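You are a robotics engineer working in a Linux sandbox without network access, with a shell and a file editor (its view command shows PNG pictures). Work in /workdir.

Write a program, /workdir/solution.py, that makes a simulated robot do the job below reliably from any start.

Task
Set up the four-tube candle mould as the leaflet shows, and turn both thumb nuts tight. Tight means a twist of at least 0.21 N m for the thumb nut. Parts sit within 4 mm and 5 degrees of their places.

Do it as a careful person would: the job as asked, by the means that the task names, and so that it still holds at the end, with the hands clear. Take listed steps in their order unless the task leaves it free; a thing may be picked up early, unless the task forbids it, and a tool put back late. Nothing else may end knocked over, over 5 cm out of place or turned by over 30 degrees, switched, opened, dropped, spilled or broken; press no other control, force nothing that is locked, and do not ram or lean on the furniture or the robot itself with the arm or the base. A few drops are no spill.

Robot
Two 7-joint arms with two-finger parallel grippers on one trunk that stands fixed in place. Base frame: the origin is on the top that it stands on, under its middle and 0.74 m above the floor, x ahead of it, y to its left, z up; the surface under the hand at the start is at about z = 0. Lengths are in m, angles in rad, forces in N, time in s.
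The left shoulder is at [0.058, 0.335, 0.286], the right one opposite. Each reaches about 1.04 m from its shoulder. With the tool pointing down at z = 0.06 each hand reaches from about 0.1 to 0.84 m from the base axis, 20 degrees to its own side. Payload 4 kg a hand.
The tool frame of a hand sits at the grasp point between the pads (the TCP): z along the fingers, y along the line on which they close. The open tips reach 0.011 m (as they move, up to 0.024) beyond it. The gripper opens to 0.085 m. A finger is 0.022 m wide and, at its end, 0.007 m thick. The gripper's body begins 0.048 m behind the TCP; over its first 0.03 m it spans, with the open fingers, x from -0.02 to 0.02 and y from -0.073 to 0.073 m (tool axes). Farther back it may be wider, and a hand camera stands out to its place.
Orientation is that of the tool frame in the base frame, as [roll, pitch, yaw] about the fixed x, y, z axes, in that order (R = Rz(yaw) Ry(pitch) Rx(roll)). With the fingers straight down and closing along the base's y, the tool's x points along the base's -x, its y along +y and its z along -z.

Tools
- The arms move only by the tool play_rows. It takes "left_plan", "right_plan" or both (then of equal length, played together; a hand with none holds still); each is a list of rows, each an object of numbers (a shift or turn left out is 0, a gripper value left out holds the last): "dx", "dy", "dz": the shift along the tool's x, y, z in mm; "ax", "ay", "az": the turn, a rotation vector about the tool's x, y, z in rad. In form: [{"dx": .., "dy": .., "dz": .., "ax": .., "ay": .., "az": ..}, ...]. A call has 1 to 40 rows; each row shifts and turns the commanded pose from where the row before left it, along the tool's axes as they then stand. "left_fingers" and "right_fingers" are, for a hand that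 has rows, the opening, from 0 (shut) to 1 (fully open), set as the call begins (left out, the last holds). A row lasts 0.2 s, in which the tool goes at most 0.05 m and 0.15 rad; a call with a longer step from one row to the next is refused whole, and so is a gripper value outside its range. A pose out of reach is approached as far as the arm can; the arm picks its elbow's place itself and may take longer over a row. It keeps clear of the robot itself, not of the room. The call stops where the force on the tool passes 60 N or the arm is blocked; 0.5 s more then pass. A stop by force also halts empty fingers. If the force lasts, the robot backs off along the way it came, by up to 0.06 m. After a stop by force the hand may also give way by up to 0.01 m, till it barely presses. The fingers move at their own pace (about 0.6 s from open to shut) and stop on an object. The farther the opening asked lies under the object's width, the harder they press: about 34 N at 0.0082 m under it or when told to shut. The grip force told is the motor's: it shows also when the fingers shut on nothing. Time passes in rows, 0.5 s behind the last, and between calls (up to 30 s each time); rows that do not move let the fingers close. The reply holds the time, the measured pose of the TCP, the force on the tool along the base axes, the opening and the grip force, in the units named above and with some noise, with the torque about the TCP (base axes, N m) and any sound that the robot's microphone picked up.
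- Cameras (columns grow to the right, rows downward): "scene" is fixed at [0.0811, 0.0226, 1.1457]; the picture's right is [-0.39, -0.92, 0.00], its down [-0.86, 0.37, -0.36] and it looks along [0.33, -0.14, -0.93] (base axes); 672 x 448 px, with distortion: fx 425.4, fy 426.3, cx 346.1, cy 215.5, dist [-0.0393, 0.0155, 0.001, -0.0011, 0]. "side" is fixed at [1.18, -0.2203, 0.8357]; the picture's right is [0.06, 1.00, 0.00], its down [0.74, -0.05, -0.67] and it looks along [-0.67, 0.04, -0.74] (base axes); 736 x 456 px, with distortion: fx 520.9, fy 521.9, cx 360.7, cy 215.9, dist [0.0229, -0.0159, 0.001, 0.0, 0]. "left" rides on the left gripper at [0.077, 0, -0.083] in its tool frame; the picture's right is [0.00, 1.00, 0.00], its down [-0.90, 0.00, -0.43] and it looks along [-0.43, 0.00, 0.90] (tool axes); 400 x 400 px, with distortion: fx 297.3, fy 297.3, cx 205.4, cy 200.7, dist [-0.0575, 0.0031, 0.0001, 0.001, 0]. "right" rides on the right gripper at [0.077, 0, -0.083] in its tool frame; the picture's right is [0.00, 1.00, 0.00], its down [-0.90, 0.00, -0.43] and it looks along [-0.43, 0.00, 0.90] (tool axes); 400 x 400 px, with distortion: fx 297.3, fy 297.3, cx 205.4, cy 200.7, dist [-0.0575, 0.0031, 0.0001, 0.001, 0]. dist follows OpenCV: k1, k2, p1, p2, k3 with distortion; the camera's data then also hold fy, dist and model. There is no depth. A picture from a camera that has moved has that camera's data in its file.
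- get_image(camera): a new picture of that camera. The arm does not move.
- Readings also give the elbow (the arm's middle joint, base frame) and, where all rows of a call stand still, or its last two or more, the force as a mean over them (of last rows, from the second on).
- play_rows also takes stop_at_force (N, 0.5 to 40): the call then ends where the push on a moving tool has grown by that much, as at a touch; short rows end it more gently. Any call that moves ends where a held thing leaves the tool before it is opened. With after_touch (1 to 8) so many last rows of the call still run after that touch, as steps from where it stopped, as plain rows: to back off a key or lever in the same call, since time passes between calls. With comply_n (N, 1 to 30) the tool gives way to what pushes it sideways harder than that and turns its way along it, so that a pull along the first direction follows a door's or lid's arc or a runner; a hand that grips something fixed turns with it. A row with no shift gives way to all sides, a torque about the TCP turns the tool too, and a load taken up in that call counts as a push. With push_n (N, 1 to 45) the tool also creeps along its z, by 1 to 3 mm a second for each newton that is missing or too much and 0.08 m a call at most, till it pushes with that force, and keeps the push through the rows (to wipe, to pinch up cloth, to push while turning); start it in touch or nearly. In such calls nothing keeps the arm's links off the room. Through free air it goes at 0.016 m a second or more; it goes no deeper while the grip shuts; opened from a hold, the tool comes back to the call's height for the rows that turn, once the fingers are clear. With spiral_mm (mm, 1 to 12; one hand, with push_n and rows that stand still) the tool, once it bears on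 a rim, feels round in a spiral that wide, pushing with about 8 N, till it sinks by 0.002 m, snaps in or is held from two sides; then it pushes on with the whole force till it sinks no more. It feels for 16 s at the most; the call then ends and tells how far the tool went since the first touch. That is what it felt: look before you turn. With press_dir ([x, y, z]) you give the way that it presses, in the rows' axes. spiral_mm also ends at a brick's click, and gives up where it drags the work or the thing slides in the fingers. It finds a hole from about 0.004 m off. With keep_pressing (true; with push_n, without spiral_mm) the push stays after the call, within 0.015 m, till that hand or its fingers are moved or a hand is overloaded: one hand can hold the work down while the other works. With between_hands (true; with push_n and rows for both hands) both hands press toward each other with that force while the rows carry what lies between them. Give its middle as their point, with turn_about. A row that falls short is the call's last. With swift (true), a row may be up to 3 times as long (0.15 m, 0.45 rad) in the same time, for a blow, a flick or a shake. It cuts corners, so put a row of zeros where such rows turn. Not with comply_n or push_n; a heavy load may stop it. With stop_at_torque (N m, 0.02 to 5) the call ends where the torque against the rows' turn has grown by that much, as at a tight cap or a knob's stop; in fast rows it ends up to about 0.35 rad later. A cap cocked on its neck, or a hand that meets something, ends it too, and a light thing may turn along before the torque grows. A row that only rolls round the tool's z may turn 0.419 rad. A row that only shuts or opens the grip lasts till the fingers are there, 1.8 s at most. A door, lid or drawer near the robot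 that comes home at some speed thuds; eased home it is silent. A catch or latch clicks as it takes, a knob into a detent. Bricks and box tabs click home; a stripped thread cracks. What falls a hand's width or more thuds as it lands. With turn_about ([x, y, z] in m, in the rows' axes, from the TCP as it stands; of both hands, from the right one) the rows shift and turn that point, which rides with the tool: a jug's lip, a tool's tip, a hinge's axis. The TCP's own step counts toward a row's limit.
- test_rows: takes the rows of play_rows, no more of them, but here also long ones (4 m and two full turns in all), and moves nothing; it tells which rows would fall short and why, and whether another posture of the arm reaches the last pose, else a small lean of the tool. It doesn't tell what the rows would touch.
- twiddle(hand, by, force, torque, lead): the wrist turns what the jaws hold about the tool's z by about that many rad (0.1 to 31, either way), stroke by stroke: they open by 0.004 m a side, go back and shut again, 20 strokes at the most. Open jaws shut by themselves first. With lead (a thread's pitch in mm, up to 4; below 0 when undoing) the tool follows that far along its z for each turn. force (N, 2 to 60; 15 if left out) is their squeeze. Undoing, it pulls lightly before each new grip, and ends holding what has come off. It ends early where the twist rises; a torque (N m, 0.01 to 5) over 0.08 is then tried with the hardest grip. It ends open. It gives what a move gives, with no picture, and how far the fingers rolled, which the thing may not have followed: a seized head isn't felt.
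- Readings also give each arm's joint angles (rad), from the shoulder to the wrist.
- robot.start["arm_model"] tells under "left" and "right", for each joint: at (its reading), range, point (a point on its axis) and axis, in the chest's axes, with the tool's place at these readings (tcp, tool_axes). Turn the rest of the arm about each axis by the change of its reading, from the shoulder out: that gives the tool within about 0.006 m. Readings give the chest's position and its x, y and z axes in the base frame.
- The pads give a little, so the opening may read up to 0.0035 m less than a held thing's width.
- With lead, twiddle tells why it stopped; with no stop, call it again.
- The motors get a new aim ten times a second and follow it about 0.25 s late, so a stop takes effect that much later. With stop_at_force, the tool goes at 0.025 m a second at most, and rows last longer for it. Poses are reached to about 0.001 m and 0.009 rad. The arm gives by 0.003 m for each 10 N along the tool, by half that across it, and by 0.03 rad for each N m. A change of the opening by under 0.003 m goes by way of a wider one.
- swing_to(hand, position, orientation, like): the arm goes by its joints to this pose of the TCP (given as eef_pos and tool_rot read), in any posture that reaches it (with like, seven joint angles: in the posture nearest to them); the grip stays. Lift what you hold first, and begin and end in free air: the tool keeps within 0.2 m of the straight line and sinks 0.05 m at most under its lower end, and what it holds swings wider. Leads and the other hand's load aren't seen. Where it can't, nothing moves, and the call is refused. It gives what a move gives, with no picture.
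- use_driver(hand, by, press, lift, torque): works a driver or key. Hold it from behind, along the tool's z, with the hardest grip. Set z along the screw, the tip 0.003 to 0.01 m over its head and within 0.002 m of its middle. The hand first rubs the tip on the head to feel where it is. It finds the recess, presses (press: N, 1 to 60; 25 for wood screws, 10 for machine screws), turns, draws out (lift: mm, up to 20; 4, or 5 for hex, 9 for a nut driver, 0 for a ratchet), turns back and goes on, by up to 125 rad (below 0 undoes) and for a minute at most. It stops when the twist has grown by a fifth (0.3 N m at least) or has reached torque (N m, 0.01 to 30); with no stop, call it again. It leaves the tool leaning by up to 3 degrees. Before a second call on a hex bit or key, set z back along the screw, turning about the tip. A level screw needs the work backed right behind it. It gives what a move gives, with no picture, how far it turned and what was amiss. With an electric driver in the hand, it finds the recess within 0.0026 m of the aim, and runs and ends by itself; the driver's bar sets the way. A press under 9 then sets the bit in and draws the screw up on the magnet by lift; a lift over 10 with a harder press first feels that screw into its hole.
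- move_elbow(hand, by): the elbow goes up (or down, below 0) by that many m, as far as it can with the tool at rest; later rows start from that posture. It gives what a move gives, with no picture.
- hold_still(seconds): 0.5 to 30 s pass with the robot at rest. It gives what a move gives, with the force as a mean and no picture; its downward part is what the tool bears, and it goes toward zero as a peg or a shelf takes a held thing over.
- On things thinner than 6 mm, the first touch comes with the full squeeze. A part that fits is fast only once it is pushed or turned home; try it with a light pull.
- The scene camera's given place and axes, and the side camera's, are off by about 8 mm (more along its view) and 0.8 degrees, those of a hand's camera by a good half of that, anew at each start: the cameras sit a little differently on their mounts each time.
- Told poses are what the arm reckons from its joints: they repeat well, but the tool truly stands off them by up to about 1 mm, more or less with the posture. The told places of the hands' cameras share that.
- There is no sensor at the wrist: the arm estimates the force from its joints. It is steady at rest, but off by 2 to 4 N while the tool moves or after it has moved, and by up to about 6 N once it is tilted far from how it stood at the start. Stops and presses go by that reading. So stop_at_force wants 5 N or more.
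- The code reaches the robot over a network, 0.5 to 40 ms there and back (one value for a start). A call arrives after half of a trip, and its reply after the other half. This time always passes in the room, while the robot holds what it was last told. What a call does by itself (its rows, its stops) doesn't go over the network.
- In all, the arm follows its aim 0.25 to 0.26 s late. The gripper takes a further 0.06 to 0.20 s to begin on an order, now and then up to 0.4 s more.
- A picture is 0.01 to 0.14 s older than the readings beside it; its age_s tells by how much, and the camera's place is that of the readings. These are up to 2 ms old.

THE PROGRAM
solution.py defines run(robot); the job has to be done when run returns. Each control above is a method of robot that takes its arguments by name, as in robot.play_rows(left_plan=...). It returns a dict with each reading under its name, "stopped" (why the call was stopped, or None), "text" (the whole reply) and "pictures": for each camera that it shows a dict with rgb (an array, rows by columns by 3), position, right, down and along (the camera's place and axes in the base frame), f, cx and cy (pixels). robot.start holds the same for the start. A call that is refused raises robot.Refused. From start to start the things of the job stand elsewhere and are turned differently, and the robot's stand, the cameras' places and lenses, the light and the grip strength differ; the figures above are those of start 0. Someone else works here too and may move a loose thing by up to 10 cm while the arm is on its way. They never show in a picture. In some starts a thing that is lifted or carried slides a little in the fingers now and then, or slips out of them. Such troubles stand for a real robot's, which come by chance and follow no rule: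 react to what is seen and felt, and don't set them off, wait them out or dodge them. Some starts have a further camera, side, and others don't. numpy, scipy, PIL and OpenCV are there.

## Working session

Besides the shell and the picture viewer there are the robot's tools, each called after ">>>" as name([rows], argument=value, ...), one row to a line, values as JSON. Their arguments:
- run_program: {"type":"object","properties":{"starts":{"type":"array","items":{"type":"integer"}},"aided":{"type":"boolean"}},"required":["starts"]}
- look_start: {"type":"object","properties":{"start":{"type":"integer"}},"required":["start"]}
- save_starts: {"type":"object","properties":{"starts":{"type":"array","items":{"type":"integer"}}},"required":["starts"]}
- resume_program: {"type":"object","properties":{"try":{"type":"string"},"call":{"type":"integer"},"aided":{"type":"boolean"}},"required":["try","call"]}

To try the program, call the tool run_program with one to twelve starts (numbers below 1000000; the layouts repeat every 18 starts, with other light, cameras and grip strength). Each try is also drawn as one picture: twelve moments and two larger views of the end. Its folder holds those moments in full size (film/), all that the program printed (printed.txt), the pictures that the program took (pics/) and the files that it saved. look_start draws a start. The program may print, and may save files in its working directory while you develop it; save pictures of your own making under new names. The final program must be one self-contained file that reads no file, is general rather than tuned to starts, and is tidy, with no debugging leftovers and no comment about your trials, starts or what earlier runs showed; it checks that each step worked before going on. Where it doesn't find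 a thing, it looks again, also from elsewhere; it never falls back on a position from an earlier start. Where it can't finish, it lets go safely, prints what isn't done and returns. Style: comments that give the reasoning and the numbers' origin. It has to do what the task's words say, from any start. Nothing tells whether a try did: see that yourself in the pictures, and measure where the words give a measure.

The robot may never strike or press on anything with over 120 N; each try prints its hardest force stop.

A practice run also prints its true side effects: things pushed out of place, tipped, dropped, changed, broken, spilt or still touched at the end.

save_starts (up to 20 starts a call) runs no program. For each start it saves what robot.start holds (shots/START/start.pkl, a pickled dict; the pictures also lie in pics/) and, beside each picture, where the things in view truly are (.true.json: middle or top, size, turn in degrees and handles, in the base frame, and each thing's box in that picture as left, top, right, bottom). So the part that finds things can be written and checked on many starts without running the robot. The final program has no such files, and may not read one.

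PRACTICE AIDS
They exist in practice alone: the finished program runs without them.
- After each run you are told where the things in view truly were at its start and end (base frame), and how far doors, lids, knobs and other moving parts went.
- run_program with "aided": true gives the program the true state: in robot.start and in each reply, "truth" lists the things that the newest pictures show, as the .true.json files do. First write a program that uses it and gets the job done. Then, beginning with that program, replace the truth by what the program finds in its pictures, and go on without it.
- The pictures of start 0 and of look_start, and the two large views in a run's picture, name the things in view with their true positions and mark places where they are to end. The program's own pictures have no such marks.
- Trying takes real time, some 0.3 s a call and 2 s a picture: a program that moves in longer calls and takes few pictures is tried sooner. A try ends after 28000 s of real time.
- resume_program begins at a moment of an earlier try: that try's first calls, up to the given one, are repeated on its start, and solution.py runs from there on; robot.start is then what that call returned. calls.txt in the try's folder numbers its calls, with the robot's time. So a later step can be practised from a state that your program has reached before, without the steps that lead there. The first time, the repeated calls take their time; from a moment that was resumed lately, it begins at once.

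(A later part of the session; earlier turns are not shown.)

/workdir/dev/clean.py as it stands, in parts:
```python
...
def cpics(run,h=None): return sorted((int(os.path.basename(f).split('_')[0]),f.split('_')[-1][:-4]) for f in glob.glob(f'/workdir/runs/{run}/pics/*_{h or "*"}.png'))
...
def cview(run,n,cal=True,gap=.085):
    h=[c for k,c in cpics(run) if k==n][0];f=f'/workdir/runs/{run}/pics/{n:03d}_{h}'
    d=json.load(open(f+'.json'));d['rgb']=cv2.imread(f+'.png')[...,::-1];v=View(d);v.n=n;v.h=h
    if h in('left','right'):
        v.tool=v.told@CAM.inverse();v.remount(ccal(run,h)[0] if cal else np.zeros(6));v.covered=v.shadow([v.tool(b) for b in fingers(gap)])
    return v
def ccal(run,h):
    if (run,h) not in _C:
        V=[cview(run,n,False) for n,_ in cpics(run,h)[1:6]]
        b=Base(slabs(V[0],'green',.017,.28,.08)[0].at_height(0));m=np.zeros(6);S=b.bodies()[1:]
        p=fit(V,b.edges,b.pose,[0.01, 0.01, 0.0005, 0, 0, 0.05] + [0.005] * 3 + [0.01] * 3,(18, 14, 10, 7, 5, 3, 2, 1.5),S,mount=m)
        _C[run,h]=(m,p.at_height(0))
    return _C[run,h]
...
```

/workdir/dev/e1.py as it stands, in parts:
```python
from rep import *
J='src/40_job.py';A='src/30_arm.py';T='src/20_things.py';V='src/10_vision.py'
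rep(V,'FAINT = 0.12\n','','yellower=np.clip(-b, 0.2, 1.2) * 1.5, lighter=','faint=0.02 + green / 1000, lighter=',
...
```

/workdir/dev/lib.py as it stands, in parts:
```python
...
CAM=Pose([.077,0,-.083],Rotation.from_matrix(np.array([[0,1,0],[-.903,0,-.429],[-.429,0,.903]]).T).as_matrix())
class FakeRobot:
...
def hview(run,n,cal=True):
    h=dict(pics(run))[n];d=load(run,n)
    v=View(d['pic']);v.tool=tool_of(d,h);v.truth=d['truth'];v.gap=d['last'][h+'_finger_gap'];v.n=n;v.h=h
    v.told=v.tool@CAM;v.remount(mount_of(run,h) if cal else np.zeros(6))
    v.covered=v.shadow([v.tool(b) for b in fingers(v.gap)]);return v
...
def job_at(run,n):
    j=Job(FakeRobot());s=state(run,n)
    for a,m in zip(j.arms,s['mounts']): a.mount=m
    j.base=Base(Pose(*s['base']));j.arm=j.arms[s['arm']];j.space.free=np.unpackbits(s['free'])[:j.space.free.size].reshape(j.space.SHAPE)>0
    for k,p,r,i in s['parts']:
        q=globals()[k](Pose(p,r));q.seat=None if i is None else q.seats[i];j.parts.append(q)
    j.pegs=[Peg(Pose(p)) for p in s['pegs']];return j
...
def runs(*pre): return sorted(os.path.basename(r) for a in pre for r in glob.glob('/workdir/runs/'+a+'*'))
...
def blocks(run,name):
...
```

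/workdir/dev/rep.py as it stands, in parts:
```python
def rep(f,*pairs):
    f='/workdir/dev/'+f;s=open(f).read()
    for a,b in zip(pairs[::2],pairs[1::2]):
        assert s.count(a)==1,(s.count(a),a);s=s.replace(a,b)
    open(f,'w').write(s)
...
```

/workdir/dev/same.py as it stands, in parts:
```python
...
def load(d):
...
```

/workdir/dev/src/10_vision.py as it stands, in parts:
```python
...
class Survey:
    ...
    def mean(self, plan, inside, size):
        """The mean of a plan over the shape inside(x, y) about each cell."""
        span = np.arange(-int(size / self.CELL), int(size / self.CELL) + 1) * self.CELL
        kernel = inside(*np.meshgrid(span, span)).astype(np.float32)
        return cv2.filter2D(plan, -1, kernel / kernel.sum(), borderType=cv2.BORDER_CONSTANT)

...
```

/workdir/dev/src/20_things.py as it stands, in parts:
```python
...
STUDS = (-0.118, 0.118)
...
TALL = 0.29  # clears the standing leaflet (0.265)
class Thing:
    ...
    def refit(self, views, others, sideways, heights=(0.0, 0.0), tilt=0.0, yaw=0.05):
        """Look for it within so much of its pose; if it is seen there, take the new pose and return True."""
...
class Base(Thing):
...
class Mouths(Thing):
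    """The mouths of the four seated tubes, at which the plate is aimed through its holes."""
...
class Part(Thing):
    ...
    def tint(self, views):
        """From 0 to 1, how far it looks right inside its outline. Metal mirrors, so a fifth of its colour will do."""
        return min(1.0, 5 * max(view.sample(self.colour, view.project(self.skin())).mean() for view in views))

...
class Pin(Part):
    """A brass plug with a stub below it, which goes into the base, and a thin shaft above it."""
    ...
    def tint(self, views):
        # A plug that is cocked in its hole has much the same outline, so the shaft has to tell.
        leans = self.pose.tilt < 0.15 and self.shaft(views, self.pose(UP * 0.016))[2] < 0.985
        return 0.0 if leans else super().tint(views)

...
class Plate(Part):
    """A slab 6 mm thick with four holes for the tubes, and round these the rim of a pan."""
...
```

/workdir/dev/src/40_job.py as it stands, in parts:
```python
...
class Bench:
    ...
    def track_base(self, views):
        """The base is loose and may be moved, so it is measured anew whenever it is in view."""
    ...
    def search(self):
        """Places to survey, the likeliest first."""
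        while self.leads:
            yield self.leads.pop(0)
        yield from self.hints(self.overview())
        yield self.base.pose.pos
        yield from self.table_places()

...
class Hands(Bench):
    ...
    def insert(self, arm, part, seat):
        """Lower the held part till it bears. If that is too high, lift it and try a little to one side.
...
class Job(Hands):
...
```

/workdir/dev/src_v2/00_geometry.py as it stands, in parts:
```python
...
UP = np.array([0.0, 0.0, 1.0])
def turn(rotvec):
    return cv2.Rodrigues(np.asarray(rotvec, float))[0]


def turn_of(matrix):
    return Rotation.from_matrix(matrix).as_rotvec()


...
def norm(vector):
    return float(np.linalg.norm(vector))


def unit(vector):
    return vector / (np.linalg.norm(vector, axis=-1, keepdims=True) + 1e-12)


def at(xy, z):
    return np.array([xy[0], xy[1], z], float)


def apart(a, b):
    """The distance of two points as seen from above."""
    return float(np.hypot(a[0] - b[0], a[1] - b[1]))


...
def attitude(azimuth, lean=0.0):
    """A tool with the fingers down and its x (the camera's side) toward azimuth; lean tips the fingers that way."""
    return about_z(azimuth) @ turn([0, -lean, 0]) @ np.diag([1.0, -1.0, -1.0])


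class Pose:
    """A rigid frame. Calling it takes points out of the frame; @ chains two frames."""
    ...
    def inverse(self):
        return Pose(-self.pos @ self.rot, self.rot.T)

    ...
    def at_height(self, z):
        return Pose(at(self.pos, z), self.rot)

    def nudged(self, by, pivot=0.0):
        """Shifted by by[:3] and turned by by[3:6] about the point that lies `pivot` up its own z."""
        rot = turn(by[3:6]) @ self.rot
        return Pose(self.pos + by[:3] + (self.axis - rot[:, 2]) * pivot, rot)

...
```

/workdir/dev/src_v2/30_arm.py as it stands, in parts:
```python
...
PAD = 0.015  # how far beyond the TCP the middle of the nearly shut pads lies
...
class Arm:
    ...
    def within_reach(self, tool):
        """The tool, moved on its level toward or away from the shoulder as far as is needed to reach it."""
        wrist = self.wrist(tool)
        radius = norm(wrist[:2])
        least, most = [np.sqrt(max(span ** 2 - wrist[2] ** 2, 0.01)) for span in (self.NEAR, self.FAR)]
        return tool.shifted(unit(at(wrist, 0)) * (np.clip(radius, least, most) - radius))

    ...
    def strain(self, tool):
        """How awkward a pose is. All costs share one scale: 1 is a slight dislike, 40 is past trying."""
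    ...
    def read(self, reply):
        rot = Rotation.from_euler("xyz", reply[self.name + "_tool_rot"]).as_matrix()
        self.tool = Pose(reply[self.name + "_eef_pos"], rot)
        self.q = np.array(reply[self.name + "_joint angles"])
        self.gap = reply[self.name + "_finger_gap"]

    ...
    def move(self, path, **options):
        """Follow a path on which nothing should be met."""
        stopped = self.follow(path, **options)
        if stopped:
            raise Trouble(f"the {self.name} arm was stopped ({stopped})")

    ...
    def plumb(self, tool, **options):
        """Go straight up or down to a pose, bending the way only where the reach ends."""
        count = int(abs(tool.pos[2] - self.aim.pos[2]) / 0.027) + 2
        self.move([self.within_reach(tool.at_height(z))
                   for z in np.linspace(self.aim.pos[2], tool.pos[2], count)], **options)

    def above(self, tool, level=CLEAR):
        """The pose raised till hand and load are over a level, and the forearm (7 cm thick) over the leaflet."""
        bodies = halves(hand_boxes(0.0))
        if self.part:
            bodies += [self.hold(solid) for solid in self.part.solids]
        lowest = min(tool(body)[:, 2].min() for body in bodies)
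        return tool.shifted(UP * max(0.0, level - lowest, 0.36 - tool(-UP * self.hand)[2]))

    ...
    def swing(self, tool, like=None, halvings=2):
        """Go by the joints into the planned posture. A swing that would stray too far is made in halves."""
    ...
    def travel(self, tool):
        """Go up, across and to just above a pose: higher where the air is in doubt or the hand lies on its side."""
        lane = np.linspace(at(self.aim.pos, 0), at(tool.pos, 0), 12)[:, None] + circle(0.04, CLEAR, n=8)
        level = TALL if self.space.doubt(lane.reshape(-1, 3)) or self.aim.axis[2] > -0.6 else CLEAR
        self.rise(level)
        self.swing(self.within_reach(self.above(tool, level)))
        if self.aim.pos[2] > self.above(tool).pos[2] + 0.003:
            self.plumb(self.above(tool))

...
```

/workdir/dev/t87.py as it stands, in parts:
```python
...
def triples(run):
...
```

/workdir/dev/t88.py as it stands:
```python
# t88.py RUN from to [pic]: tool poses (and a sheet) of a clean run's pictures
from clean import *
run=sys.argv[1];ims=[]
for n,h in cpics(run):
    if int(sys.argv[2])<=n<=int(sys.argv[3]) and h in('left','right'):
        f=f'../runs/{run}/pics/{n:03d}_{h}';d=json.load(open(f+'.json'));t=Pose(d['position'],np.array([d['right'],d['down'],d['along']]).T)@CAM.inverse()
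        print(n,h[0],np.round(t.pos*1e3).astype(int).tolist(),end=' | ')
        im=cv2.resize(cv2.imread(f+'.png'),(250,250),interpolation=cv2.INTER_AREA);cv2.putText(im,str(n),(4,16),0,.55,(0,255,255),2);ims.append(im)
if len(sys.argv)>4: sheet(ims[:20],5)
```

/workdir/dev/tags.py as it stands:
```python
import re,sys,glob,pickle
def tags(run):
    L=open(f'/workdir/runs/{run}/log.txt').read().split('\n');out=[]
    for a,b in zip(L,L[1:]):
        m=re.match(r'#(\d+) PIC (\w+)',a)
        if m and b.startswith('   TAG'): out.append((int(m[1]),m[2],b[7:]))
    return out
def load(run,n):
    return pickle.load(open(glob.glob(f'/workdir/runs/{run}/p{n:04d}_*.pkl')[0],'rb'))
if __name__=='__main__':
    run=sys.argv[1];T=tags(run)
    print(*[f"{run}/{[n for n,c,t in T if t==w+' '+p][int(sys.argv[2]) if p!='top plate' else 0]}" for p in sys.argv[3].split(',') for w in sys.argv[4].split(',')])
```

View /workdir/dev/a.png

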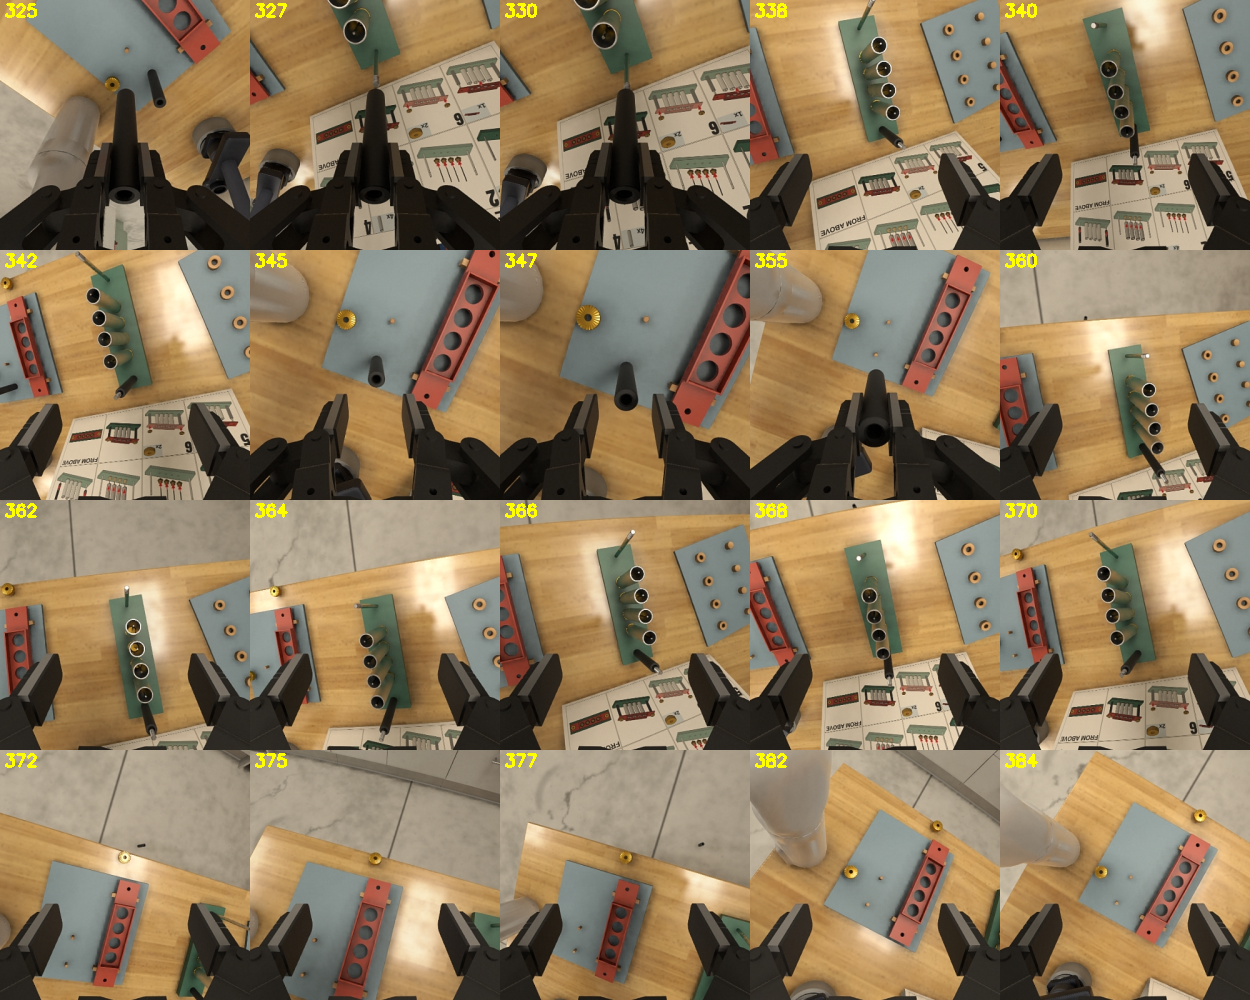

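```bash
cd /workdir/dev; cat > t89.py <<'EOF'
from lib import *
import re
for run in runs('01','02','03'):
    f=f'../runs/{run}/calls.pkl'
    if not os.path.exists(f): continue
    C=pickle.load(open(f,'rb'));L=open(f'../runs/{run}/log.txt').read()
    M=[k for k,c in enumerate(C) if 'right_eef_pos' in c[2]]
    for a,k in zip(M,M[1:]):
        n,name,r=C[k];s=r.get('stopped') or '';p=C[a][2]
        if not re.search('left the|leaves|slipp|no longer',s) or not r.get('truth'): continue
        h=max(('left','right'),key=lambda h:p[h+'_grasp_force']);P=np.array(r[h+'_eef_pos']);P0=np.array(p[h+'_eef_pos'])
        g=p[h+'_finger_gap'];kind=min({'wick pin':.003,'mould tube':.027,'spacer sleeve':.019,'top plate':.052,'thumb nut':.03}.items(),key=lambda x:abs(x[1]-g))[0]
        before={tuple(np.round(t['centre'],2)) for c in C[max(0,k-60):k] for t in c[2].get('truth') or [] if t['name']==kind}
        after=[t for c in C[k+4:k+18] if c[1]=='get_image' for t in c[2].get('truth') or [] if t['name']==kind and all(norm(np.array(b)-t['centre'])>.012 for b in before)]
        e=after[-1] if after else None
        print(run[:3]+run[9:],n,name[:5],kind[:9],'moved %.2f in %.1fs z %.2f'%(apart(P,P0),r['clock']-p['clock'],P[2]),'' if not e else 'rest %.2f from stop, %.2f from start, z %.2f tilt %.0f'%(apart(e['centre'],P),apart(e['centre'],P0),e['centre'][2],e['tilt']))
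EOF
python t89.py; grep -h -m1 -i "left the\|slipp" ../runs/035*/log.txt | head -2 | cut -c150-500
```

```text
012100 89 swing wick pin moved 0.01 in 0.9s z 0.30 
012101 89 swing wick pin moved 0.00 in 0.7s z 0.30 
012101 102 swing top plate moved 0.00 in 1.0s z 0.36 
012105 49 play_ wick pin moved 0.00 in 1.1s z 0.23 
012107 90 play_ mould tub moved 0.00 in 1.9s z 0.30 
012110 52 swing wick pin moved 0.00 in 0.9s z 0.31 
012110 91 swing mould tub moved 0.20 in 2.0s z 0.32 rest 0.14 from stop, 0.09 from start, z 0.02 tilt 90
012110 157 play_ thumb nut moved 0.00 in 2.4s z 0.22 rest 0.08 from stop, 0.08 from start, z 0.01 tilt 0
01510 48 swing wick pin moved 0.21 in 7.1s z 0.29 rest 0.15 from stop, 0.20 from start, z 0.01 tilt 96
01510 90 play_ wick pin moved 0.00 in 2.1s z 0.31 
016208 48 swing wick pin moved 0.33 in 3.7s z 0.32 rest 0.10 from stop, 0.24 from start, z 0.07 tilt 0
016214 116 play_ wick pin moved 0.00 in 1.7s z 0.06 
017198 74 play_ wick pin moved 0.00 in 2.3s z 0.32 
017198 219 swing mould tub moved 0.33 in 6.3s z 0.28 rest 0.10 from stop, 0.36 from start, z 0.03 tilt 90
018205 138 play_ wick pin moved 0.00 in 2.0s z 0.30 
018208 167 swing mould tub moved 0.43 in 4.9s z 0.30 rest 0.15 from stop, 0.37 from start, z 0.01 tilt 90
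019201 363 swing mould tub moved 0.37 in 2.5s z 0.30 rest 0.14 from stop, 0.24 from start, z 0.02 tilt 95
019205 219 play_ mould tub moved 0.00 in 2.0s z 0.28 rest 0.07 from stop, 0.07 from start, z 0.02 tilt 90
019205 246 swing mould tub moved 0.24 in 3.4s z 0.31 rest 0.12 from stop, 0.12 from start, z 0.07 tilt 0
019205 427 swing spacer sl moved 0.12 in 2.4s z 0.30 rest 0.10 from stop, 0.06 from start, z 0.02 tilt 90
019205 506 swing spacer sl moved 0.04 in 2.4s z 0.30 
019214 365 play_ thumb nut moved 0.00 in 2.2s z 0.20 rest 0.04 from stop, 0.04 from start, z 0.01 tilt 145
020200 130 swing mould tub moved 0.01 in 1.2s z 0.30 
020200 142 play_ wick pin moved 0.00 in 2.0s z 0.31 
020205 224 swing mould tub moved 0.14 in 3.0s z 0.31 rest 0.13 from stop, 0.07 from start, z 0.02 tilt 90
020205 503 swing thumb nut moved 0.07 in 2.7s z 0.21 rest 0.05 from stop, 0.02 from start, z 0.02 tilt 0
020208 110 swing wick pin moved 0.35 in 2.5s z 0.32 rest 0.09 from stop, 0.26 from start, z 0.02 tilt 87
020211 149 play_ wick pin moved 0.00 in 2.2s z 0.32 
021200 377 swing thumb nut moved 0.07 in 4.3s z 0.28 rest 0.16 from stop, 0.23 from start, z 0.01 tilt 0
021209 153 play_ wick pin moved 0.00 in 2.0s z 0.28 
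022303 454 play_ mould tub moved 0.00 in 1.4s z 0.05 
022305 196 swing mould tub moved 0.15 in 3.9s z 0.30 rest 0.12 from stop, 0.09 from start, z 0.02 tilt 90
022306 108 play_ wick pin moved 0.00 in 2.2s z 0.32 
022306 134 swing wick pin moved 0.20 in 2.8s z 0.31 rest 0.11 from stop, 0.09 from start, z 0.07 tilt 0
022307 143 play_ wick pin moved 0.00 in 2.1s z 0.32 
022307 433 swing thumb nut moved 0.27 in 3.7s z 0.19 rest 0.11 from stop, 0.16 from start, z 0.02 tilt 0
022308 80 swing wick pin moved 0.06 in 2.5s z 0.32 rest 0.05 from stop, 0.11 from start, z 0.01 tilt 100
022311 419 swing thumb nut moved 0.24 in 2.7s z 0.24 rest 0.14 from stop, 0.10 from start, z 0.02 tilt 0
023306 382 play_ top plate moved 0.00 in 1.2s z 0.36 
023306 629 play_ thumb nut moved 0.00 in 2.4s z 0.22 rest 0.06 from stop, 0.06 from start, z 0.01 tilt 180
023308 135 play_ wick pin moved 0.04 in 2.1s z 0.32 
023312 228 play_ mould tub moved 0.00 in 2.4s z 0.30 
023313 169 play_ mould tub moved 0.00 in 2.1s z 0.29 
023313 394 play_ top plate moved 0.00 in 2.1s z 0.21 
023313 548 play_ top plate moved 0.00 in 2.4s z 0.06 
023317 103 swing wick pin moved 0.10 in 2.2s z 0.31 rest 0.01 from stop, 0.10 from start, z 0.01 tilt 100
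024306 53 swing wick pin moved 0.23 in 3.9s z 0.32 rest 0.07 from stop, 0.16 from start, z 0.07 tilt 0
024312 84 play_ wick pin moved 0.00 in 5.1s z 0.21 rest 0.00 from stop, 0.00 from start, z 0.09 tilt 0
024313 254 swing mould tub moved 0.09 in 3.9s z 0.30 rest 0.04 from stop, 0.05 from start, z 0.07 tilt 0
025307 690 play_ top plate moved 0.00 in 2.8s z 0.05 
025312 81 swing wick pin moved 0.25 in 1.9s z 0.32 rest 0.19 from stop, 0.10 from start, z 0.01 tilt 100
0351006 159 swing mould tub moved 0.21 in 2.2s z 0.30 rest 0.17 from stop, 0.04 from start, z 0.07 tilt 0
0351006 321 play_ spacer sl moved 0.00 in 2.3s z 0.30 
0351006 490 play_ thumb nut moved 0.00 in 2.1s z 0.18 rest 0.04 from stop, 0.04 from start, z 0.01 tilt 180
0351006 578 swing thumb nut moved 0.18 in 5.3s z 0.38 rest 0.11 from stop, 0.29 from start, z 0.02 tilt 121
0351006 1156 play_ mould tub moved 0.00 in 1.1s z 0.07 
0351020 82 play_ wick pin moved 0.00 in 4.9s z 0.22 rest 0.09 from stop, 0.09 from start, z 0.02 tilt 104
0351024 53 swing wick pin moved 0.13 in 2.3s z 0.32 rest 0.10 from stop, 0.04 from start, z 0.08 tilt 0
0351067 57 play_ wick pin moved 0.00 in 3.3s z 0.26 rest 0.09 from stop, 0.09 from start, z 0.02 tilt 104
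0351067 290 play_ mould tub moved 0.00 in 2.2s z 0.30 rest 0.07 from stop, 0.07 from start, z 0.02 tilt 96
0351067 539 swing thumb nut moved 0.06 in 2.7s z 0.25 rest 0.04 from stop, 0.01 from start, z 0.02 tilt 0
0351079 305 play_ spacer sl moved 0.00 in 2.2s z 0.30 
0361025 454 swing mould tub moved 0.37 in 2.9s z 0.30 rest 0.03 from stop, 0.39 from start, z 0.04 tilt 107
038504 86 play_ wick pin moved 0.00 in 2.1s z 0.31 
3  0.06  1.35 -0.79] heard: thud stopped (right hand): the held thing left the tool; the commanded pose is now the measured one
opped in row 23 (right hand): the held thing left the tool; the commanded pose is now the measured one
```

```bash
cd /workdir/dev; cat > t90.py <<'EOF'
from clean import *
j=Job(FakeRobot());a=j.arms[1]
for n in (61,110):
    t=cview('037_start504',n).tool;print(n,'lean %.2f az %.2f'%(np.pi-t.tilt,t.yaw))
for lean in (.2,.3,.4):
  for k in range(16):
    R=attitude(np.radians(31)+k*np.pi/8,lean);t=Pose(np.array([.453,-.025,.122])-R[:,2]*PAD,R)
    s=max(a.strain(t),a.strain(a.within_reach(t.at_height(.32))))
    if s<1.2: print(lean,k,'%.2f'%s,[None if (q:=a.inverse(a.within_reach(t.at_height(z)))) is None else np.round(q[4:],2).tolist() for z in (.32,.416)])
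# how often is there no inverse at the high level where the plan is cheap?
rs=np.random.RandomState(0)
for a in j.arms:
    n=bad=0;B=[]
    for _ in range(2500):
        t=Pose([rs.uniform(.15,.8),rs.uniform(-.35,.35),.13],attitude(rs.uniform(-3.14,3.14),rs.choice([0,.2,.2,.3,.4,.5])))
        if max(a.strain(t),a.strain(a.within_reach(t.at_height(.32))))<2:
            n+=1
            if a.inverse(a.within_reach(t.at_height(.416))) is None: bad+=1;B.append(a.inverse(a.within_reach(t.at_height(.32))))
    print(a.name,n,bad);print(np.array(B[:5]))
EOF
python t90.py; sed -n 48,60p ../runs/037_start504/calls.txt
```

```text
61 lean 0.40 az 0.78
110 lean 0.40 az 2.89
0.2 0 0.03 [[0.1, 1.17, -0.2], [0.09, 1.47, -0.18]]
0.2 1 0.02 [[-0.02, 1.18, 0.3], [-0.02, 1.48, 0.28]]
0.2 2 0.15 [[-0.12, 1.23, 0.77], [-0.11, 1.53, 0.73]]
0.2 3 0.36 [[-0.17, 1.33, 1.21], [-0.17, 1.63, 1.15]]
0.2 4 0.60 [[-0.19, 1.44, 1.6], [-0.19, 1.74, 1.54]]
0.2 5 0.85 [[-0.17, 1.55, 1.96], [-0.17, 1.87, 1.9]]
0.2 6 1.13 [[-0.11, 1.65, 2.31], [-0.12, 1.98, 2.26]]
0.2 11 1.20 [[0.29, 1.64, -2.28], [0.32, 1.96, -2.21]]
0.2 12 0.92 [[0.33, 1.54, -1.93], [0.34, 1.84, -1.86]]
0.2 13 0.66 [[0.33, 1.42, -1.55], [0.33, 1.72, -1.48]]
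0.2 14 0.41 [[0.29, 1.31, -1.14], [0.28, 1.61, -1.08]]
0.2 15 0.18 [[0.21, 1.22, -0.69], [0.19, 1.52, -0.64]]
0.3 0 0.05 [[0.11, 1.02, -0.22], [0.1, 1.32, -0.19]]
0.3 1 0.04 [[-0.08, 1.04, 0.36], [-0.07, 1.33, 0.33]]
0.3 2 0.26 [[-0.23, 1.13, 0.88], [-0.21, 1.43, 0.81]]
0.3 3 0.51 [[-0.31, 1.28, 1.33], [-0.29, 1.57, 1.24]]
0.3 4 0.74 [[-0.32, 1.45, 1.7], [-0.32, 1.74, 1.61]]
0.3 5 0.97 [[-0.28, 1.61, 2.03], [-0.29, 1.92, 1.94]]
0.3 12 1.03 [[0.43, 1.58, -2.0], [0.45, 1.88, -1.89]]
0.3 13 0.79 [[0.43, 1.42, -1.64], [0.43, 1.7, -1.54]]
0.3 14 0.56 [[0.4, 1.25, -1.25], [0.37, 1.53, -1.15]]
0.3 15 0.31 [[0.29, 1.11, -0.77], [0.26, 1.4, -0.7]]
0.4 0 0.13 [[0.14, 0.87, -0.25], [0.11, 1.17, -0.2]]
0.4 1 0.12 [[-0.16, 0.9, 0.44], [-0.14, 1.19, 0.38]]
0.4 2 0.47 [[-0.36, 1.05, 1.01], [-0.32, 1.33, 0.91]]
0.4 3 0.71 [[-0.44, 1.26, 1.45], [-0.42, 1.53, 1.33]]
0.4 4 0.89 [[-0.44, 1.47, 1.8], [-0.44, 1.75, 1.68]]
0.4 5 1.07 [[-0.38, 1.67, 2.1], [-0.41, 1.97, 1.98]]
0.4 12 1.13 [[0.51, 1.63, -2.05], [0.54, 1.91, -1.92]]
0.4 13 0.93 [[0.53, 1.42, -1.73], [0.52, 1.69, -1.6]]
0.4 14 0.75 [[0.5, 1.2, -1.36], [0.46, 1.47, -1.23]]
0.4 15 0.53 [[0.39, 1.0, -0.88], [0.33, 1.28, -0.77]]
left 1220 85
[[ 0.07  0.66 -0.    0.89  0.13  1.74 -2.43]
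 [ 0.5   0.79 -0.    0.7  -0.37  1.81  1.95]
 [ 0.61  0.8  -0.    0.65  0.22  1.91 -2.34]
 [ 0.38  0.76 -0.    0.74  0.26  1.8  -2.08]
 [ 0.14  0.58 -0.    1.03  0.14  1.67 -2.36]]
right 1117 127
[[ 1.02  0.71 -0.3   0.88 -0.1   1.84  2.29]
 [ 0.91  0.88 -0.3   0.5   0.43  1.85 -1.92]
 [ 0.29  0.87  0.27  0.52 -0.49  1.89  1.97]
 [ 0.68  0.87 -0.24  0.5   0.1   1.96  2.68]
 [ 1.01  0.88 -0.3   0.5   0.39  1.92 -2.29]]
48 104.5 s get_image
49 105.5 s play_rows
50 108.4 s play_rows
51 109.9 s play_rows
52 110.7 s play_rows
53 112.2 s play_rows
54 114.1 s play_rows
55 121.3 s swing_to
56 121.3 s get_image
57 123.1 s play_rows
58 126.7 s play_rows
59 128.0 s play_rows
60 130.4 s play_rows
```

```bash
cd /workdir/dev; cat > /tmp/e.py <<'EOF'
import sys; sys.path.insert(0,'/workdir/dev')
from rep import *
rep('src/30_arm.py','''        """Go straight up or down to a pose, bending the way only where the reach ends."""
        count = int(abs(tool.pos[2] - self.aim.pos[2]) / 0.027) + 2
        self.move([self.within_reach(tool.at_height(z))
                   for z in np.linspace(self.aim.pos[2], tool.pos[2], count)], **options)
''','''        """Go straight up or down to a pose, turning evenly, and bending the way only where the reach ends."""
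        drop, spin = UP * (self.aim.pos[2] - tool.pos[2]), turn_of(self.aim.rot @ tool.rot.T)
        self.move([self.within_reach(tool.nudged(np.append(drop, spin) * left))
                   for left in np.linspace(1, 0, int(norm(drop) / 0.027) + 2)], **options)
''','''        self.swing(self.within_reach(self.above(tool, level)))
''','''        # High up, the wrist may be unable to bend down far enough; the hand then arrives tipped outward.
        hinge = unit(np.cross(tool.pos - self.shoulder, UP))
        tops = [self.within_reach(self.above(Pose(tool.pos, turn(hinge * tip) @ tool.rot), level))
                for tip in ((0.0, 0.15, 0.3) if level == TALL else (0.0,))]
        self.swing(next((top for top in tops if self.inverse(top) is not None), tops[0]))
''')
EOF
python /tmp/e.py; awk 'length>120' src/*.py; cat > t91.py <<'EOF'
from clean import *
j=Job(FakeRobot());rs=np.random.RandomState(0)
for a in j.arms:
    out=[];a.rise=lambda l:0
    def sw(t): out.append(a.inverse(t) is not None);a.aim=t
    def mv(P,**k): out[-1]=(out[-1],all(a.inverse(p) is not None for p in P),norm(P[-1].rot-t.rot)<1e-6)
    a.swing=sw;a.move=mv
    for _ in range(1500):
        t=Pose([rs.uniform(.15,.8),rs.uniform(-.35,.35),.13],attitude(rs.uniform(-3.14,3.14),rs.choice([0,.2,.2,.3,.4,.5])))
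        a.part=Pin(Pose(at(t(UP*PAD),.005)));a.hold=t.inverse()@a.part.pose
        if max(a.strain(t),a.strain(a.within_reach(t.at_height(.32))))<2: a.travel(t)
    from collections import Counter;print(Counter(out))
EOF
python t91.py; python t88.py 037_start501 360 480 p
```

```text
Counter({(True, True, True): 723})
Counter({(True, True, True): 698})
364 l [409, 112, 347] | 367 l [452, -39, 346] | 369 l [299, -5, 346] | 372 l [282, 176, 219] | 374 l [279, 176, 66] | 381 l [280, 176, 220] | 383 l [436, -10, 220] | 386 l [436, -10, 190] | 394 l [457, 79, 347] | 396 l [477, -49, 354] | 398 l [349, -40, 346] | 401 l [457, 78, 347] | 403 l [478, -49, 354] | 405 l [349, -40, 347] | 408 l [457, 79, 347] | 410 l [478, -49, 354] | 412 l [349, -40, 347] | 414 l [504, 47, 347] | 416 l [501, -59, 358] | 418 l [397, -73, 346] | 420 l [409, 111, 347] | 422 l [452, -40, 347] | 424 l [298, -6, 347] | 426 l [449, 85, 346] | 428 l [493, -66, 346] | 430 l [340, -34, 347] | 433 l [479, 63, 347] | 435 l [501, -64, 354] | 437 l [372, -56, 347] | 439 l [464, 74, 347] | 441 l [485, -55, 354] | 443 l [356, -46, 346] | 445 l [433, 94, 346] | 447 l [478, -56, 346] | 449 l [325, -23, 346] | 452 l [436, -10, 219] | 454 l [436, -10, 188] | 463 l [279, 176, 219] | 470 l [343, 228, 348] | 472 l [404, 86, 322] | 474 l [250, 96, 348] | 477 l [457, 79, 347] | 479 l [477, -49, 353] | 
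```

View /workdir/dev/a.png

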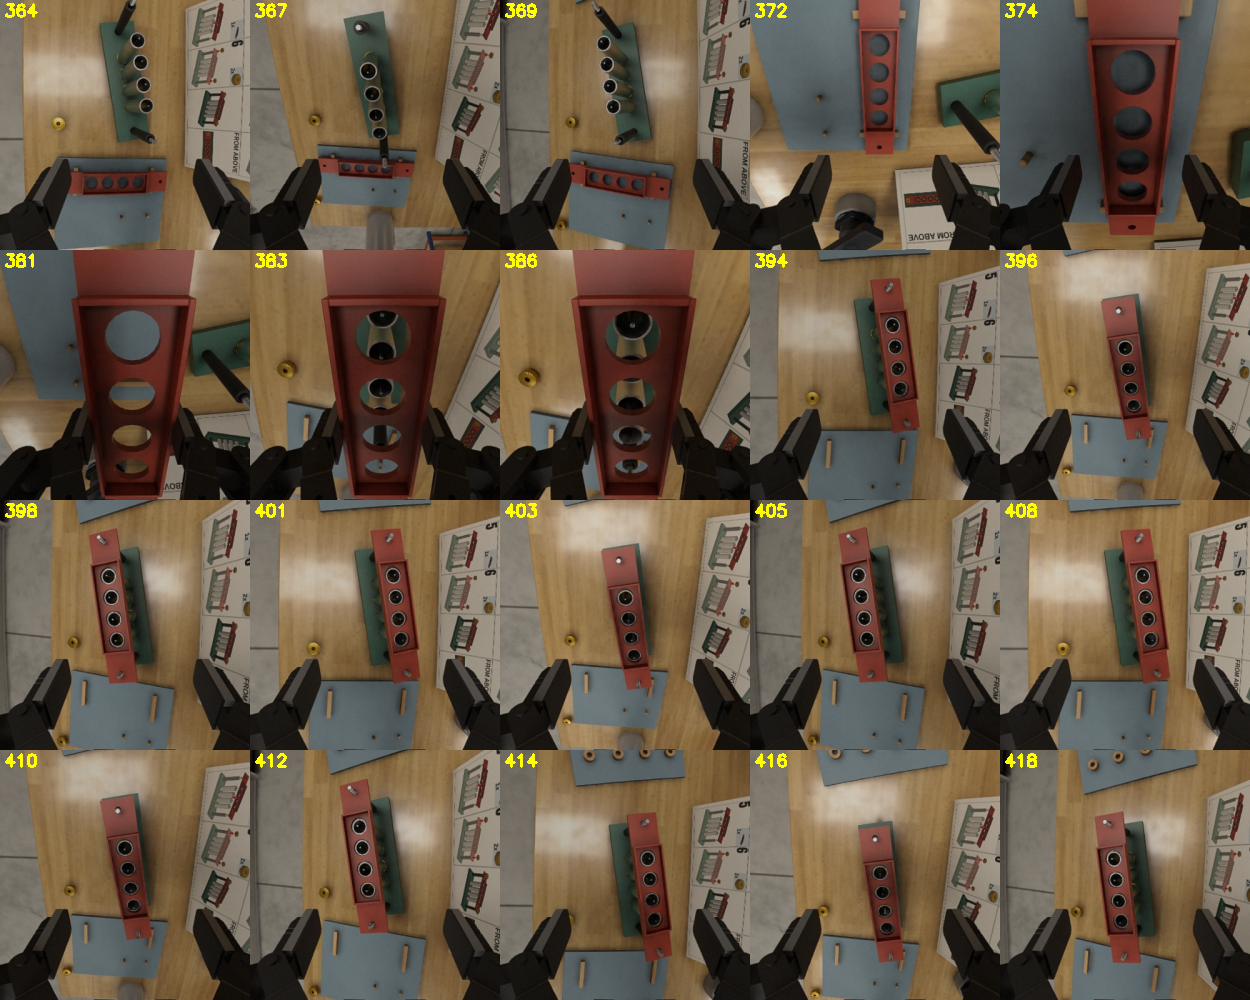

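```bash
cd /workdir/dev; cat > t92.py <<'EOF'
import sys
run=sys.argv[1];sys.argv=['',run,'Plate','9','9',sys.argv[2],sys.argv[3]]
exec(open('t87.py').read())
for p,N in triples(run):
    V=[cview(run,n) for n in N];b=Base(ccal(run,V[0].h)[1])
    if apart(p,b.pose.pos)>.012: continue
    b.refit(V,[],.003);q=Plate(b.pose@Plate.seats[0]);ok=q.refit(V,[],.006,(-.01,.009),0);r=Plate(q.pose);r.refit(V,[],.002,(-.003,.003),.1)
    m=Mouths(b.pose);m.refit(V,[],.004,(-.008,.008))
    if ok: print(N,V[0].h,'plate',np.round(b.pose.inverse()(q.pose.pos)*1e3,1),'q %.2f'%q.score,'tint',q.tint(V),'tilt %.1f'%np.degrees(r.pose.tilt),'mouths',np.round(b.pose.inverse()(m.pose.pos)*1e3,1),'%.2f'%m.score)
EOF
export OMP_NUM_THREADS=1; python t92.py 037_start501 390 560 > /tmp/a & python t92.py 037_start513 380 600; wait; cat /tmp/a; python - <<'EOF'
import glob,re
for f in sorted(glob.glob('/workdir/runs/0[23]*/log.txt')):
    s=open(f).read()
    for m in re.finditer(r'>> inspect top plate.*?FIT confirm top plate (.*?)\n',s,re.S):
        z=re.search(r'd \[(.*?)\].*err \[(.*?)\] ttilt (\S+)',m[1])
        if z and int(f[14:17])>22: print(f[14:17]+f[23:-8],z[1].split()[2],z[2].split()[2],z[3],end=' | ')
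EOF
```

```text
[440, 442, 444] right plate [  0.2   2.4 141. ] q 0.92 tint 1.0 tilt 3.4 mouths [0. 0. 0.] 0.35
[447, 449, 451] right plate [  0.    2.5 141.5] q 0.91 tint 1.0 tilt 3.4 mouths [0. 0. 0.] 0.36
[454, 456, 458] right plate [  0.3   2.3 141.6] q 0.91 tint 1.0 tilt 3.6 mouths [0. 0. 0.] 0.35
[485, 487, 489] right plate [  0.3   2.6 141.1] q 0.90 tint 1.0 tilt 3.5 mouths [0. 0. 0.] 0.36
[555, 557, 559] left plate [  1.    2.3 138.3] q 0.95 tint 1.0 tilt 0.7 mouths [0. 0. 0.] 0.41
[394, 396, 398] left plate [ -0.    0.6 141.2] q 0.94 tint 1.0 tilt 1.4 mouths [0. 0. 0.] 0.41
[401, 403, 405] left plate [ -0.    0.3 141. ] q 0.94 tint 1.0 tilt 1.4 mouths [0. 0. 0.] 0.41
[408, 410, 412] left plate [ -0.3   0.7 140.5] q 0.94 tint 1.0 tilt 1.4 mouths [-0.2  0.6 -0.5] 0.47
[426, 428, 430] left plate [  0.1   0.2 140.8] q 0.93 tint 1.0 tilt 1.6 mouths [0. 0. 0.] 0.39
[439, 441, 443] left plate [  0.3   0.5 140.8] q 0.94 tint 1.0 tilt 1.4 mouths [0. 0. 0.] 0.40
[512, 514, 516] left plate [  0.5   0.5 138.4] q 0.96 tint 1.0 tilt 0.1 mouths [0. 0. 0.] 0.42
023306 1.3 13.3 180.0 | 023308 0.8 0.8 0.0 | 023317 2.6 2.6 0.0 | 024306 1.8 1.8 0.0 | 024308 1.7 1.7 0.0 | 024313 1.2 1.2 0.0 | 024314 0.6 0.6 0.0 | 024317 2.1 2.1 0.0 | 025301 1.2 1.2 0.0 | 025303 1.6 1.6 0.0 | 025307 1.3 1.3 0.0 | 025316 1.1 1.1 0.0 | 0351006 0.7 0.7 0.0 | 0351020 1.7 1.7 0.0 | 0351024 1. 1. 0.0 | 0351027 1.3 1.3 0.0 | 0351031 2.3 2.3 0.0 | 0351038 4.5 1.5 2.0 | 0351038 1.7 1.7 0.0 | 0351067 1.3 1.3 0.0 | 0351079 1.8 1.8 0.0 | 0351097 2. 2. 0.0 | 0351099 3.4 3.4 0.0 | 0361002 0.7 0.7 0.0 | 0361011 0.9 0.9 0.0 | 0361016 7. 1. 3.0 | 0361016 1.6 1.6 0.0 | 0361025 1.6 1.6 0.0 | 
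```

```bash
cd /workdir/dev; cat > t93.py <<'EOF'
from clean import *
for run in runs('026','035','036','037'):
    o=[];prev=None
    for n,h in cpics(run):
        if h in('left','right') and n>200:
            f=f'../runs/{run}/pics/{n:03d}_{h}';d=json.load(open(f+'.json'));t=Pose(d['position'],np.array([d['right'],d['down'],d['along']]).T)@CAM.inverse()
            if t.pos[2]<.21:
                im=cv2.imread(f+'.png').astype(float)+5;red=((im[...,2]>1.7*im[...,1])&(im[...,0]>.6*im[...,1])).mean()
                if red>.14 and (t.pos[2]<.08 or apart(t.pos,ccal(run,'left')[1].pos)<.02): o.append('%d%s z%.0f p%.1f r%.1f'%(n,h[0],t.pos[2]*1e3,np.degrees(t.rot[2,0]),np.degrees(t.rot[2,1])))
    print(run[:3]+run[9:],'REDO' if 'plate does not' in open(f'../runs/{run}/printed.txt').read() else '',' | '.join(o[:7]))
EOF
export OMP_NUM_THREADS=1; python t93.py; grep -n "      top plate" ../runs/036_start1016/log.txt | awk '{print $1,$(NF-11),$(NF-10),$(NF-9),$(NF-8),$(NF-7)}' | tail -3;  grep -n "      top plate" ../runs/036_start1016/log.txt | tail -5
```

```text
026400  378r z66 p-0.2 r0.1 | 390r z190 p-0.4 r-0.0 | 394r z166 p-0.4 r-0.0
026401  631r z65 p-0.0 r0.1 | 643r z191 p0.2 r-0.1
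026402  375r z65 p0.1 r0.1 | 387r z189 p0.4 r0.1 | 391r z165 p0.4 r0.1
026403  377r z68 p-4.7 r-0.2 | 390r z191 p-4.4 r-0.2
026404  397r z67 p-0.1 r0.0 | 409r z190 p0.0 r-0.0
026405  
026406  374r z66 p-0.0 r-0.1 | 387r z189 p-0.1 r-0.2
026407  377r z66 p-0.2 r-0.3 | 389r z189 p-0.2 r-0.4 | 394r z166 p-0.1 r-0.4
026408  396r z68 p10.1 r0.2 | 409r z191 p9.8 r0.2
026409  405l z66 p-0.3 r-0.3 | 417l z191 p-0.4 r-0.1 | 421l z188 p-0.4 r-0.1
026410  372l z66 p-0.2 r0.1 | 384l z189 p-0.1 r-0.1 | 388l z187 p-0.1 r-0.1
026411  374l z65 p-0.2 r0.0 | 387l z190 p-0.2 r0.1
0351006  486r z66 p-0.2 r0.0 | 498r z191 p-0.2 r-0.2
0351020  790r z66 p-0.1 r0.1 | 802r z195 p-0.5 r0.2
0351024  473l z66 p0.1 r0.0 | 485l z199 p-0.2 r-0.2
0351027  372r z67 p-10.2 r-0.1 | 385r z191 p-9.9 r0.0
0351031  370r z66 p-0.2 r0.1 | 383r z191 p0.1 r-0.3
0351038 REDO 471r z66 p-0.1 r-0.1 | 484r z190 p0.1 r0.0 | 539r z187 p-1.5 r-0.9 | 576r z66 p-0.0 r0.0 | 589r z189 p0.1 r0.1 | 593r z166 p0.1 r0.1
0351067  493r z67 p-0.1 r0.3 | 505r z192 p0.2 r-0.0
0351079  403r z66 p-0.0 r0.2 | 415r z190 p0.1 r0.1
0351097  368r z67 p-4.7 r-0.2 | 381r z190 p-4.2 r0.0 | 385r z166 p-4.7 r0.0
0351099  376r z68 p-4.7 r-0.2 | 388r z191 p-4.7 r-0.4 | 392r z168 p-4.7 r-0.4
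0361002  846r z66 p-0.0 r0.1 | 859r z189 p0.2 r0.0
0361011  539r z65 p0.0 r-0.1 | 551r z196 p-0.1 r-0.0
0361016 REDO 1048r z70 p-0.1 r2.8 | 1060r z191 p-0.3 r2.5 | 1064r z167 p0.0 r2.6 | 1120l z187 p0.1 r-0.0 | 1157l z72 p-0.6 r-3.9 | 1169l z190 p-0.8 r-3.4
0361025  802r z66 p0.0 r0.0 | 814r z189 p-0.1 r-0.3
037500  376l z67 p-0.1 r-0.1 | 389l z191 p-0.2 r-0.5
037501 REDO 374l z66 p-4.8 r-0.1 | 386l z190 p-4.5 r0.1 | 454l z188 p-1.8 r0.1 | 492l z76 p0.4 r-6.0 | 505l z193 p0.3 r-5.8
037502  373r z69 p10.3 r0.2 | 385r z193 p10.4 r0.2 | 389r z191 p10.5 r-0.1
037503  402r z67 p-4.6 r-0.0 | 415r z191 p-4.4 r0.0
037504  807r z65 p-0.0 r-0.3 | 819r z194 p-0.5 r-0.3
037505  376r z66 p-4.7 r-0.2 | 389r z191 p-4.4 r-0.4
037506  446r z68 p4.5 r0.1 | 458r z190 p4.5 r-0.3
037507  
037508  639r z67 p-0.3 r0.1 | 651r z190 p-0.3 r-0.0
037509  373r z65 p-0.0 r0.1 | 386r z190 p0.3 r-0.1
037510  
037513 REDO 381r z67 p0.1 r0.1 | 394r z191 p0.2 r0.3 | 398r z176 p0.3 r0.2 | 420r z167 p-1.5 r0.7 | 496l z190 p-1.7 r2.3 | 535l z75 p-0.1 r-8.7 | 548l z190 p-0.2 r-8.6
2571: tilt 0 q 0.97 err
2684: 1 q 0.96 err [
2731: tilt 4 q 0.95 err
2235:      top plate [326. 171.  21.] tilt 0 q 0.96 err [ 0.  -0.1  0.4] ttilt 0.0 dyaw -0.54
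2498:      top plate [326. 171.  22.] tilt 3 q 0.97 err [-0.6  0.5  1.1] ttilt 0.0 dyaw -0.46
2571:      top plate [547.  43. 143.] tilt 0 q 0.97 err [0.8 0.7 0.7] ttilt 3.0 dyaw -0.41
2684:      top plate [327. 172.  23.] tilt 1 q 0.96 err [ 0.8 -0.1  1.6] ttilt 0.0 dyaw -0.17
2731:      top plate [326. 172.  22.] tilt 4 q 0.95 err [0.6 0.1 1.1] ttilt 0.0 dyaw -0.06
```

```bash
cd /workdir/dev; cat > t94.py <<'EOF'
from clean import *
def meas(V,b,tag):
    q=Plate(b.pose@Plate.seats[0]);ok=q.refit(V,[],.006,(-.01,.009),.03);L=b.pose.inverse()@q.pose
    ends=L([[x,0,0] for x in STUDS])[:,2]-.136
    print(tag,'mid %.1f top %.1f diff %.1f roll %.1f xy %.1f q %.2f'%(ends.mean()*1e3,ends.max()*1e3,np.ptp(ends)*1e3,np.degrees(L.rot[2,1]),norm(L.pos[:2])*1e3,q.score))
for run in runs('023','024','025','035','036'):
    for N in blocks(run,'inspect top'):
        V=[hview(run,n) for n in N[:3]];j=job_at(run,N[0]);j.track_base(V);T=[t for t in V[0].truth or [] if t['name']=='top plate']
        meas(V,j.base,run[:3]+run[9:]+' t%s'%(T[0]['tilt'] if T else '?'))
for run,N in (('037_start501',(394,396,398)),('037_start501',(512,514,516)),('037_start513',(440,442,444)),('037_start513',(555,557,559))):
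    V=[cview(run,n) for n in N];b=Base(ccal(run,V[0].h)[1]);b.refit(V,[],.003);meas(V,b,run)
EOF
export OMP_NUM_THREADS=1; python t94.py
```

```text
023306 t180 mid 2.5 top 2.5 diff 0.0 roll 1.3 xy 1.2 q 0.96
023308 t0 mid 1.3 top 1.6 diff 0.6 roll 0.1 xy 0.8 q 0.90
023317 t0 mid 3.8 top 4.1 diff 0.6 roll 1.2 xy 0.3 q 0.94
024306 t0 mid 2.5 top 2.7 diff 0.4 roll -0.7 xy 0.8 q 0.96
024308 t0 mid 2.8 top 2.8 diff 0.1 roll 0.6 xy 1.4 q 0.94
024313 t0 mid 2.0 top 2.5 diff 1.1 roll 0.7 xy 1.0 q 0.94
024314 t0 mid 2.0 top 2.2 diff 0.5 roll 1.1 xy 0.6 q 0.96
024317 t0 mid 3.0 top 3.5 diff 1.1 roll 1.1 xy 0.4 q 0.95
025301 t0 mid 2.6 top 3.1 diff 1.0 roll -0.2 xy 0.3 q 0.94
025303 t0 mid 2.1 top 2.2 diff 0.2 roll 0.5 xy 0.8 q 0.96
025307 t0 mid 2.9 top 3.2 diff 0.7 roll -3.7 xy 0.6 q 0.94
025316 t0 mid 2.9 top 3.3 diff 0.9 roll 4.2 xy 0.5 q 0.92
0351006 t0 mid 1.7 top 2.5 diff 1.6 roll 0.8 xy 0.5 q 0.94
0351020 t0 mid 2.6 top 2.8 diff 0.5 roll 0.1 xy 0.4 q 0.96
0351024 t0 mid 1.7 top 1.8 diff 0.2 roll 0.2 xy 0.4 q 0.95
0351027 t0 mid 2.3 top 2.6 diff 0.7 roll -0.1 xy 0.3 q 0.96
0351031 t0 mid 3.5 top 3.7 diff 0.3 roll 2.0 xy 1.0 q 0.93
0351038 t2 mid 4.3 top 7.0 diff 5.4 roll 0.6 xy 0.5 q 0.97
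0351038 t0 mid 3.2 top 3.4 diff 0.5 roll 1.4 xy 0.6 q 0.95
0351067 t0 mid 1.7 top 2.3 diff 1.2 roll 0.6 xy 0.8 q 0.94
0351079 t0 mid 3.1 top 3.2 diff 0.2 roll -0.6 xy 0.5 q 0.95
0351097 t0 mid 2.7 top 2.8 diff 0.2 roll 0.1 xy 1.0 q 0.94
0351099 t0 mid 4.3 top 4.3 diff 0.1 roll 0.8 xy 0.9 q 0.96
0361002 t0 mid 1.4 top 1.6 diff 0.4 roll 0.2 xy 0.3 q 0.94
0361011 t0 mid 1.4 top 1.8 diff 0.8 roll 0.5 xy 1.4 q 0.96
0361016 t3 mid 6.6 top 7.0 diff 0.8 roll -1.5 xy 0.9 q 0.97
0361016 t0 mid 2.5 top 2.8 diff 0.6 roll -1.0 xy 0.7 q 0.96
0361025 t0 mid 2.2 top 2.5 diff 0.8 roll -1.0 xy 0.2 q 0.95
037_start501 mid 4.7 top 7.5 diff 5.6 roll -0.2 xy 0.6 q 0.97
037_start501 mid 2.4 top 2.6 diff 0.5 roll -0.1 xy 0.7 q 0.96
037_start513 mid 4.5 top 7.3 diff 5.6 roll 2.8 xy 2.6 q 0.95
037_start513 mid 2.5 top 2.9 diff 0.9 roll 0.6 xy 2.6 q 0.95
```

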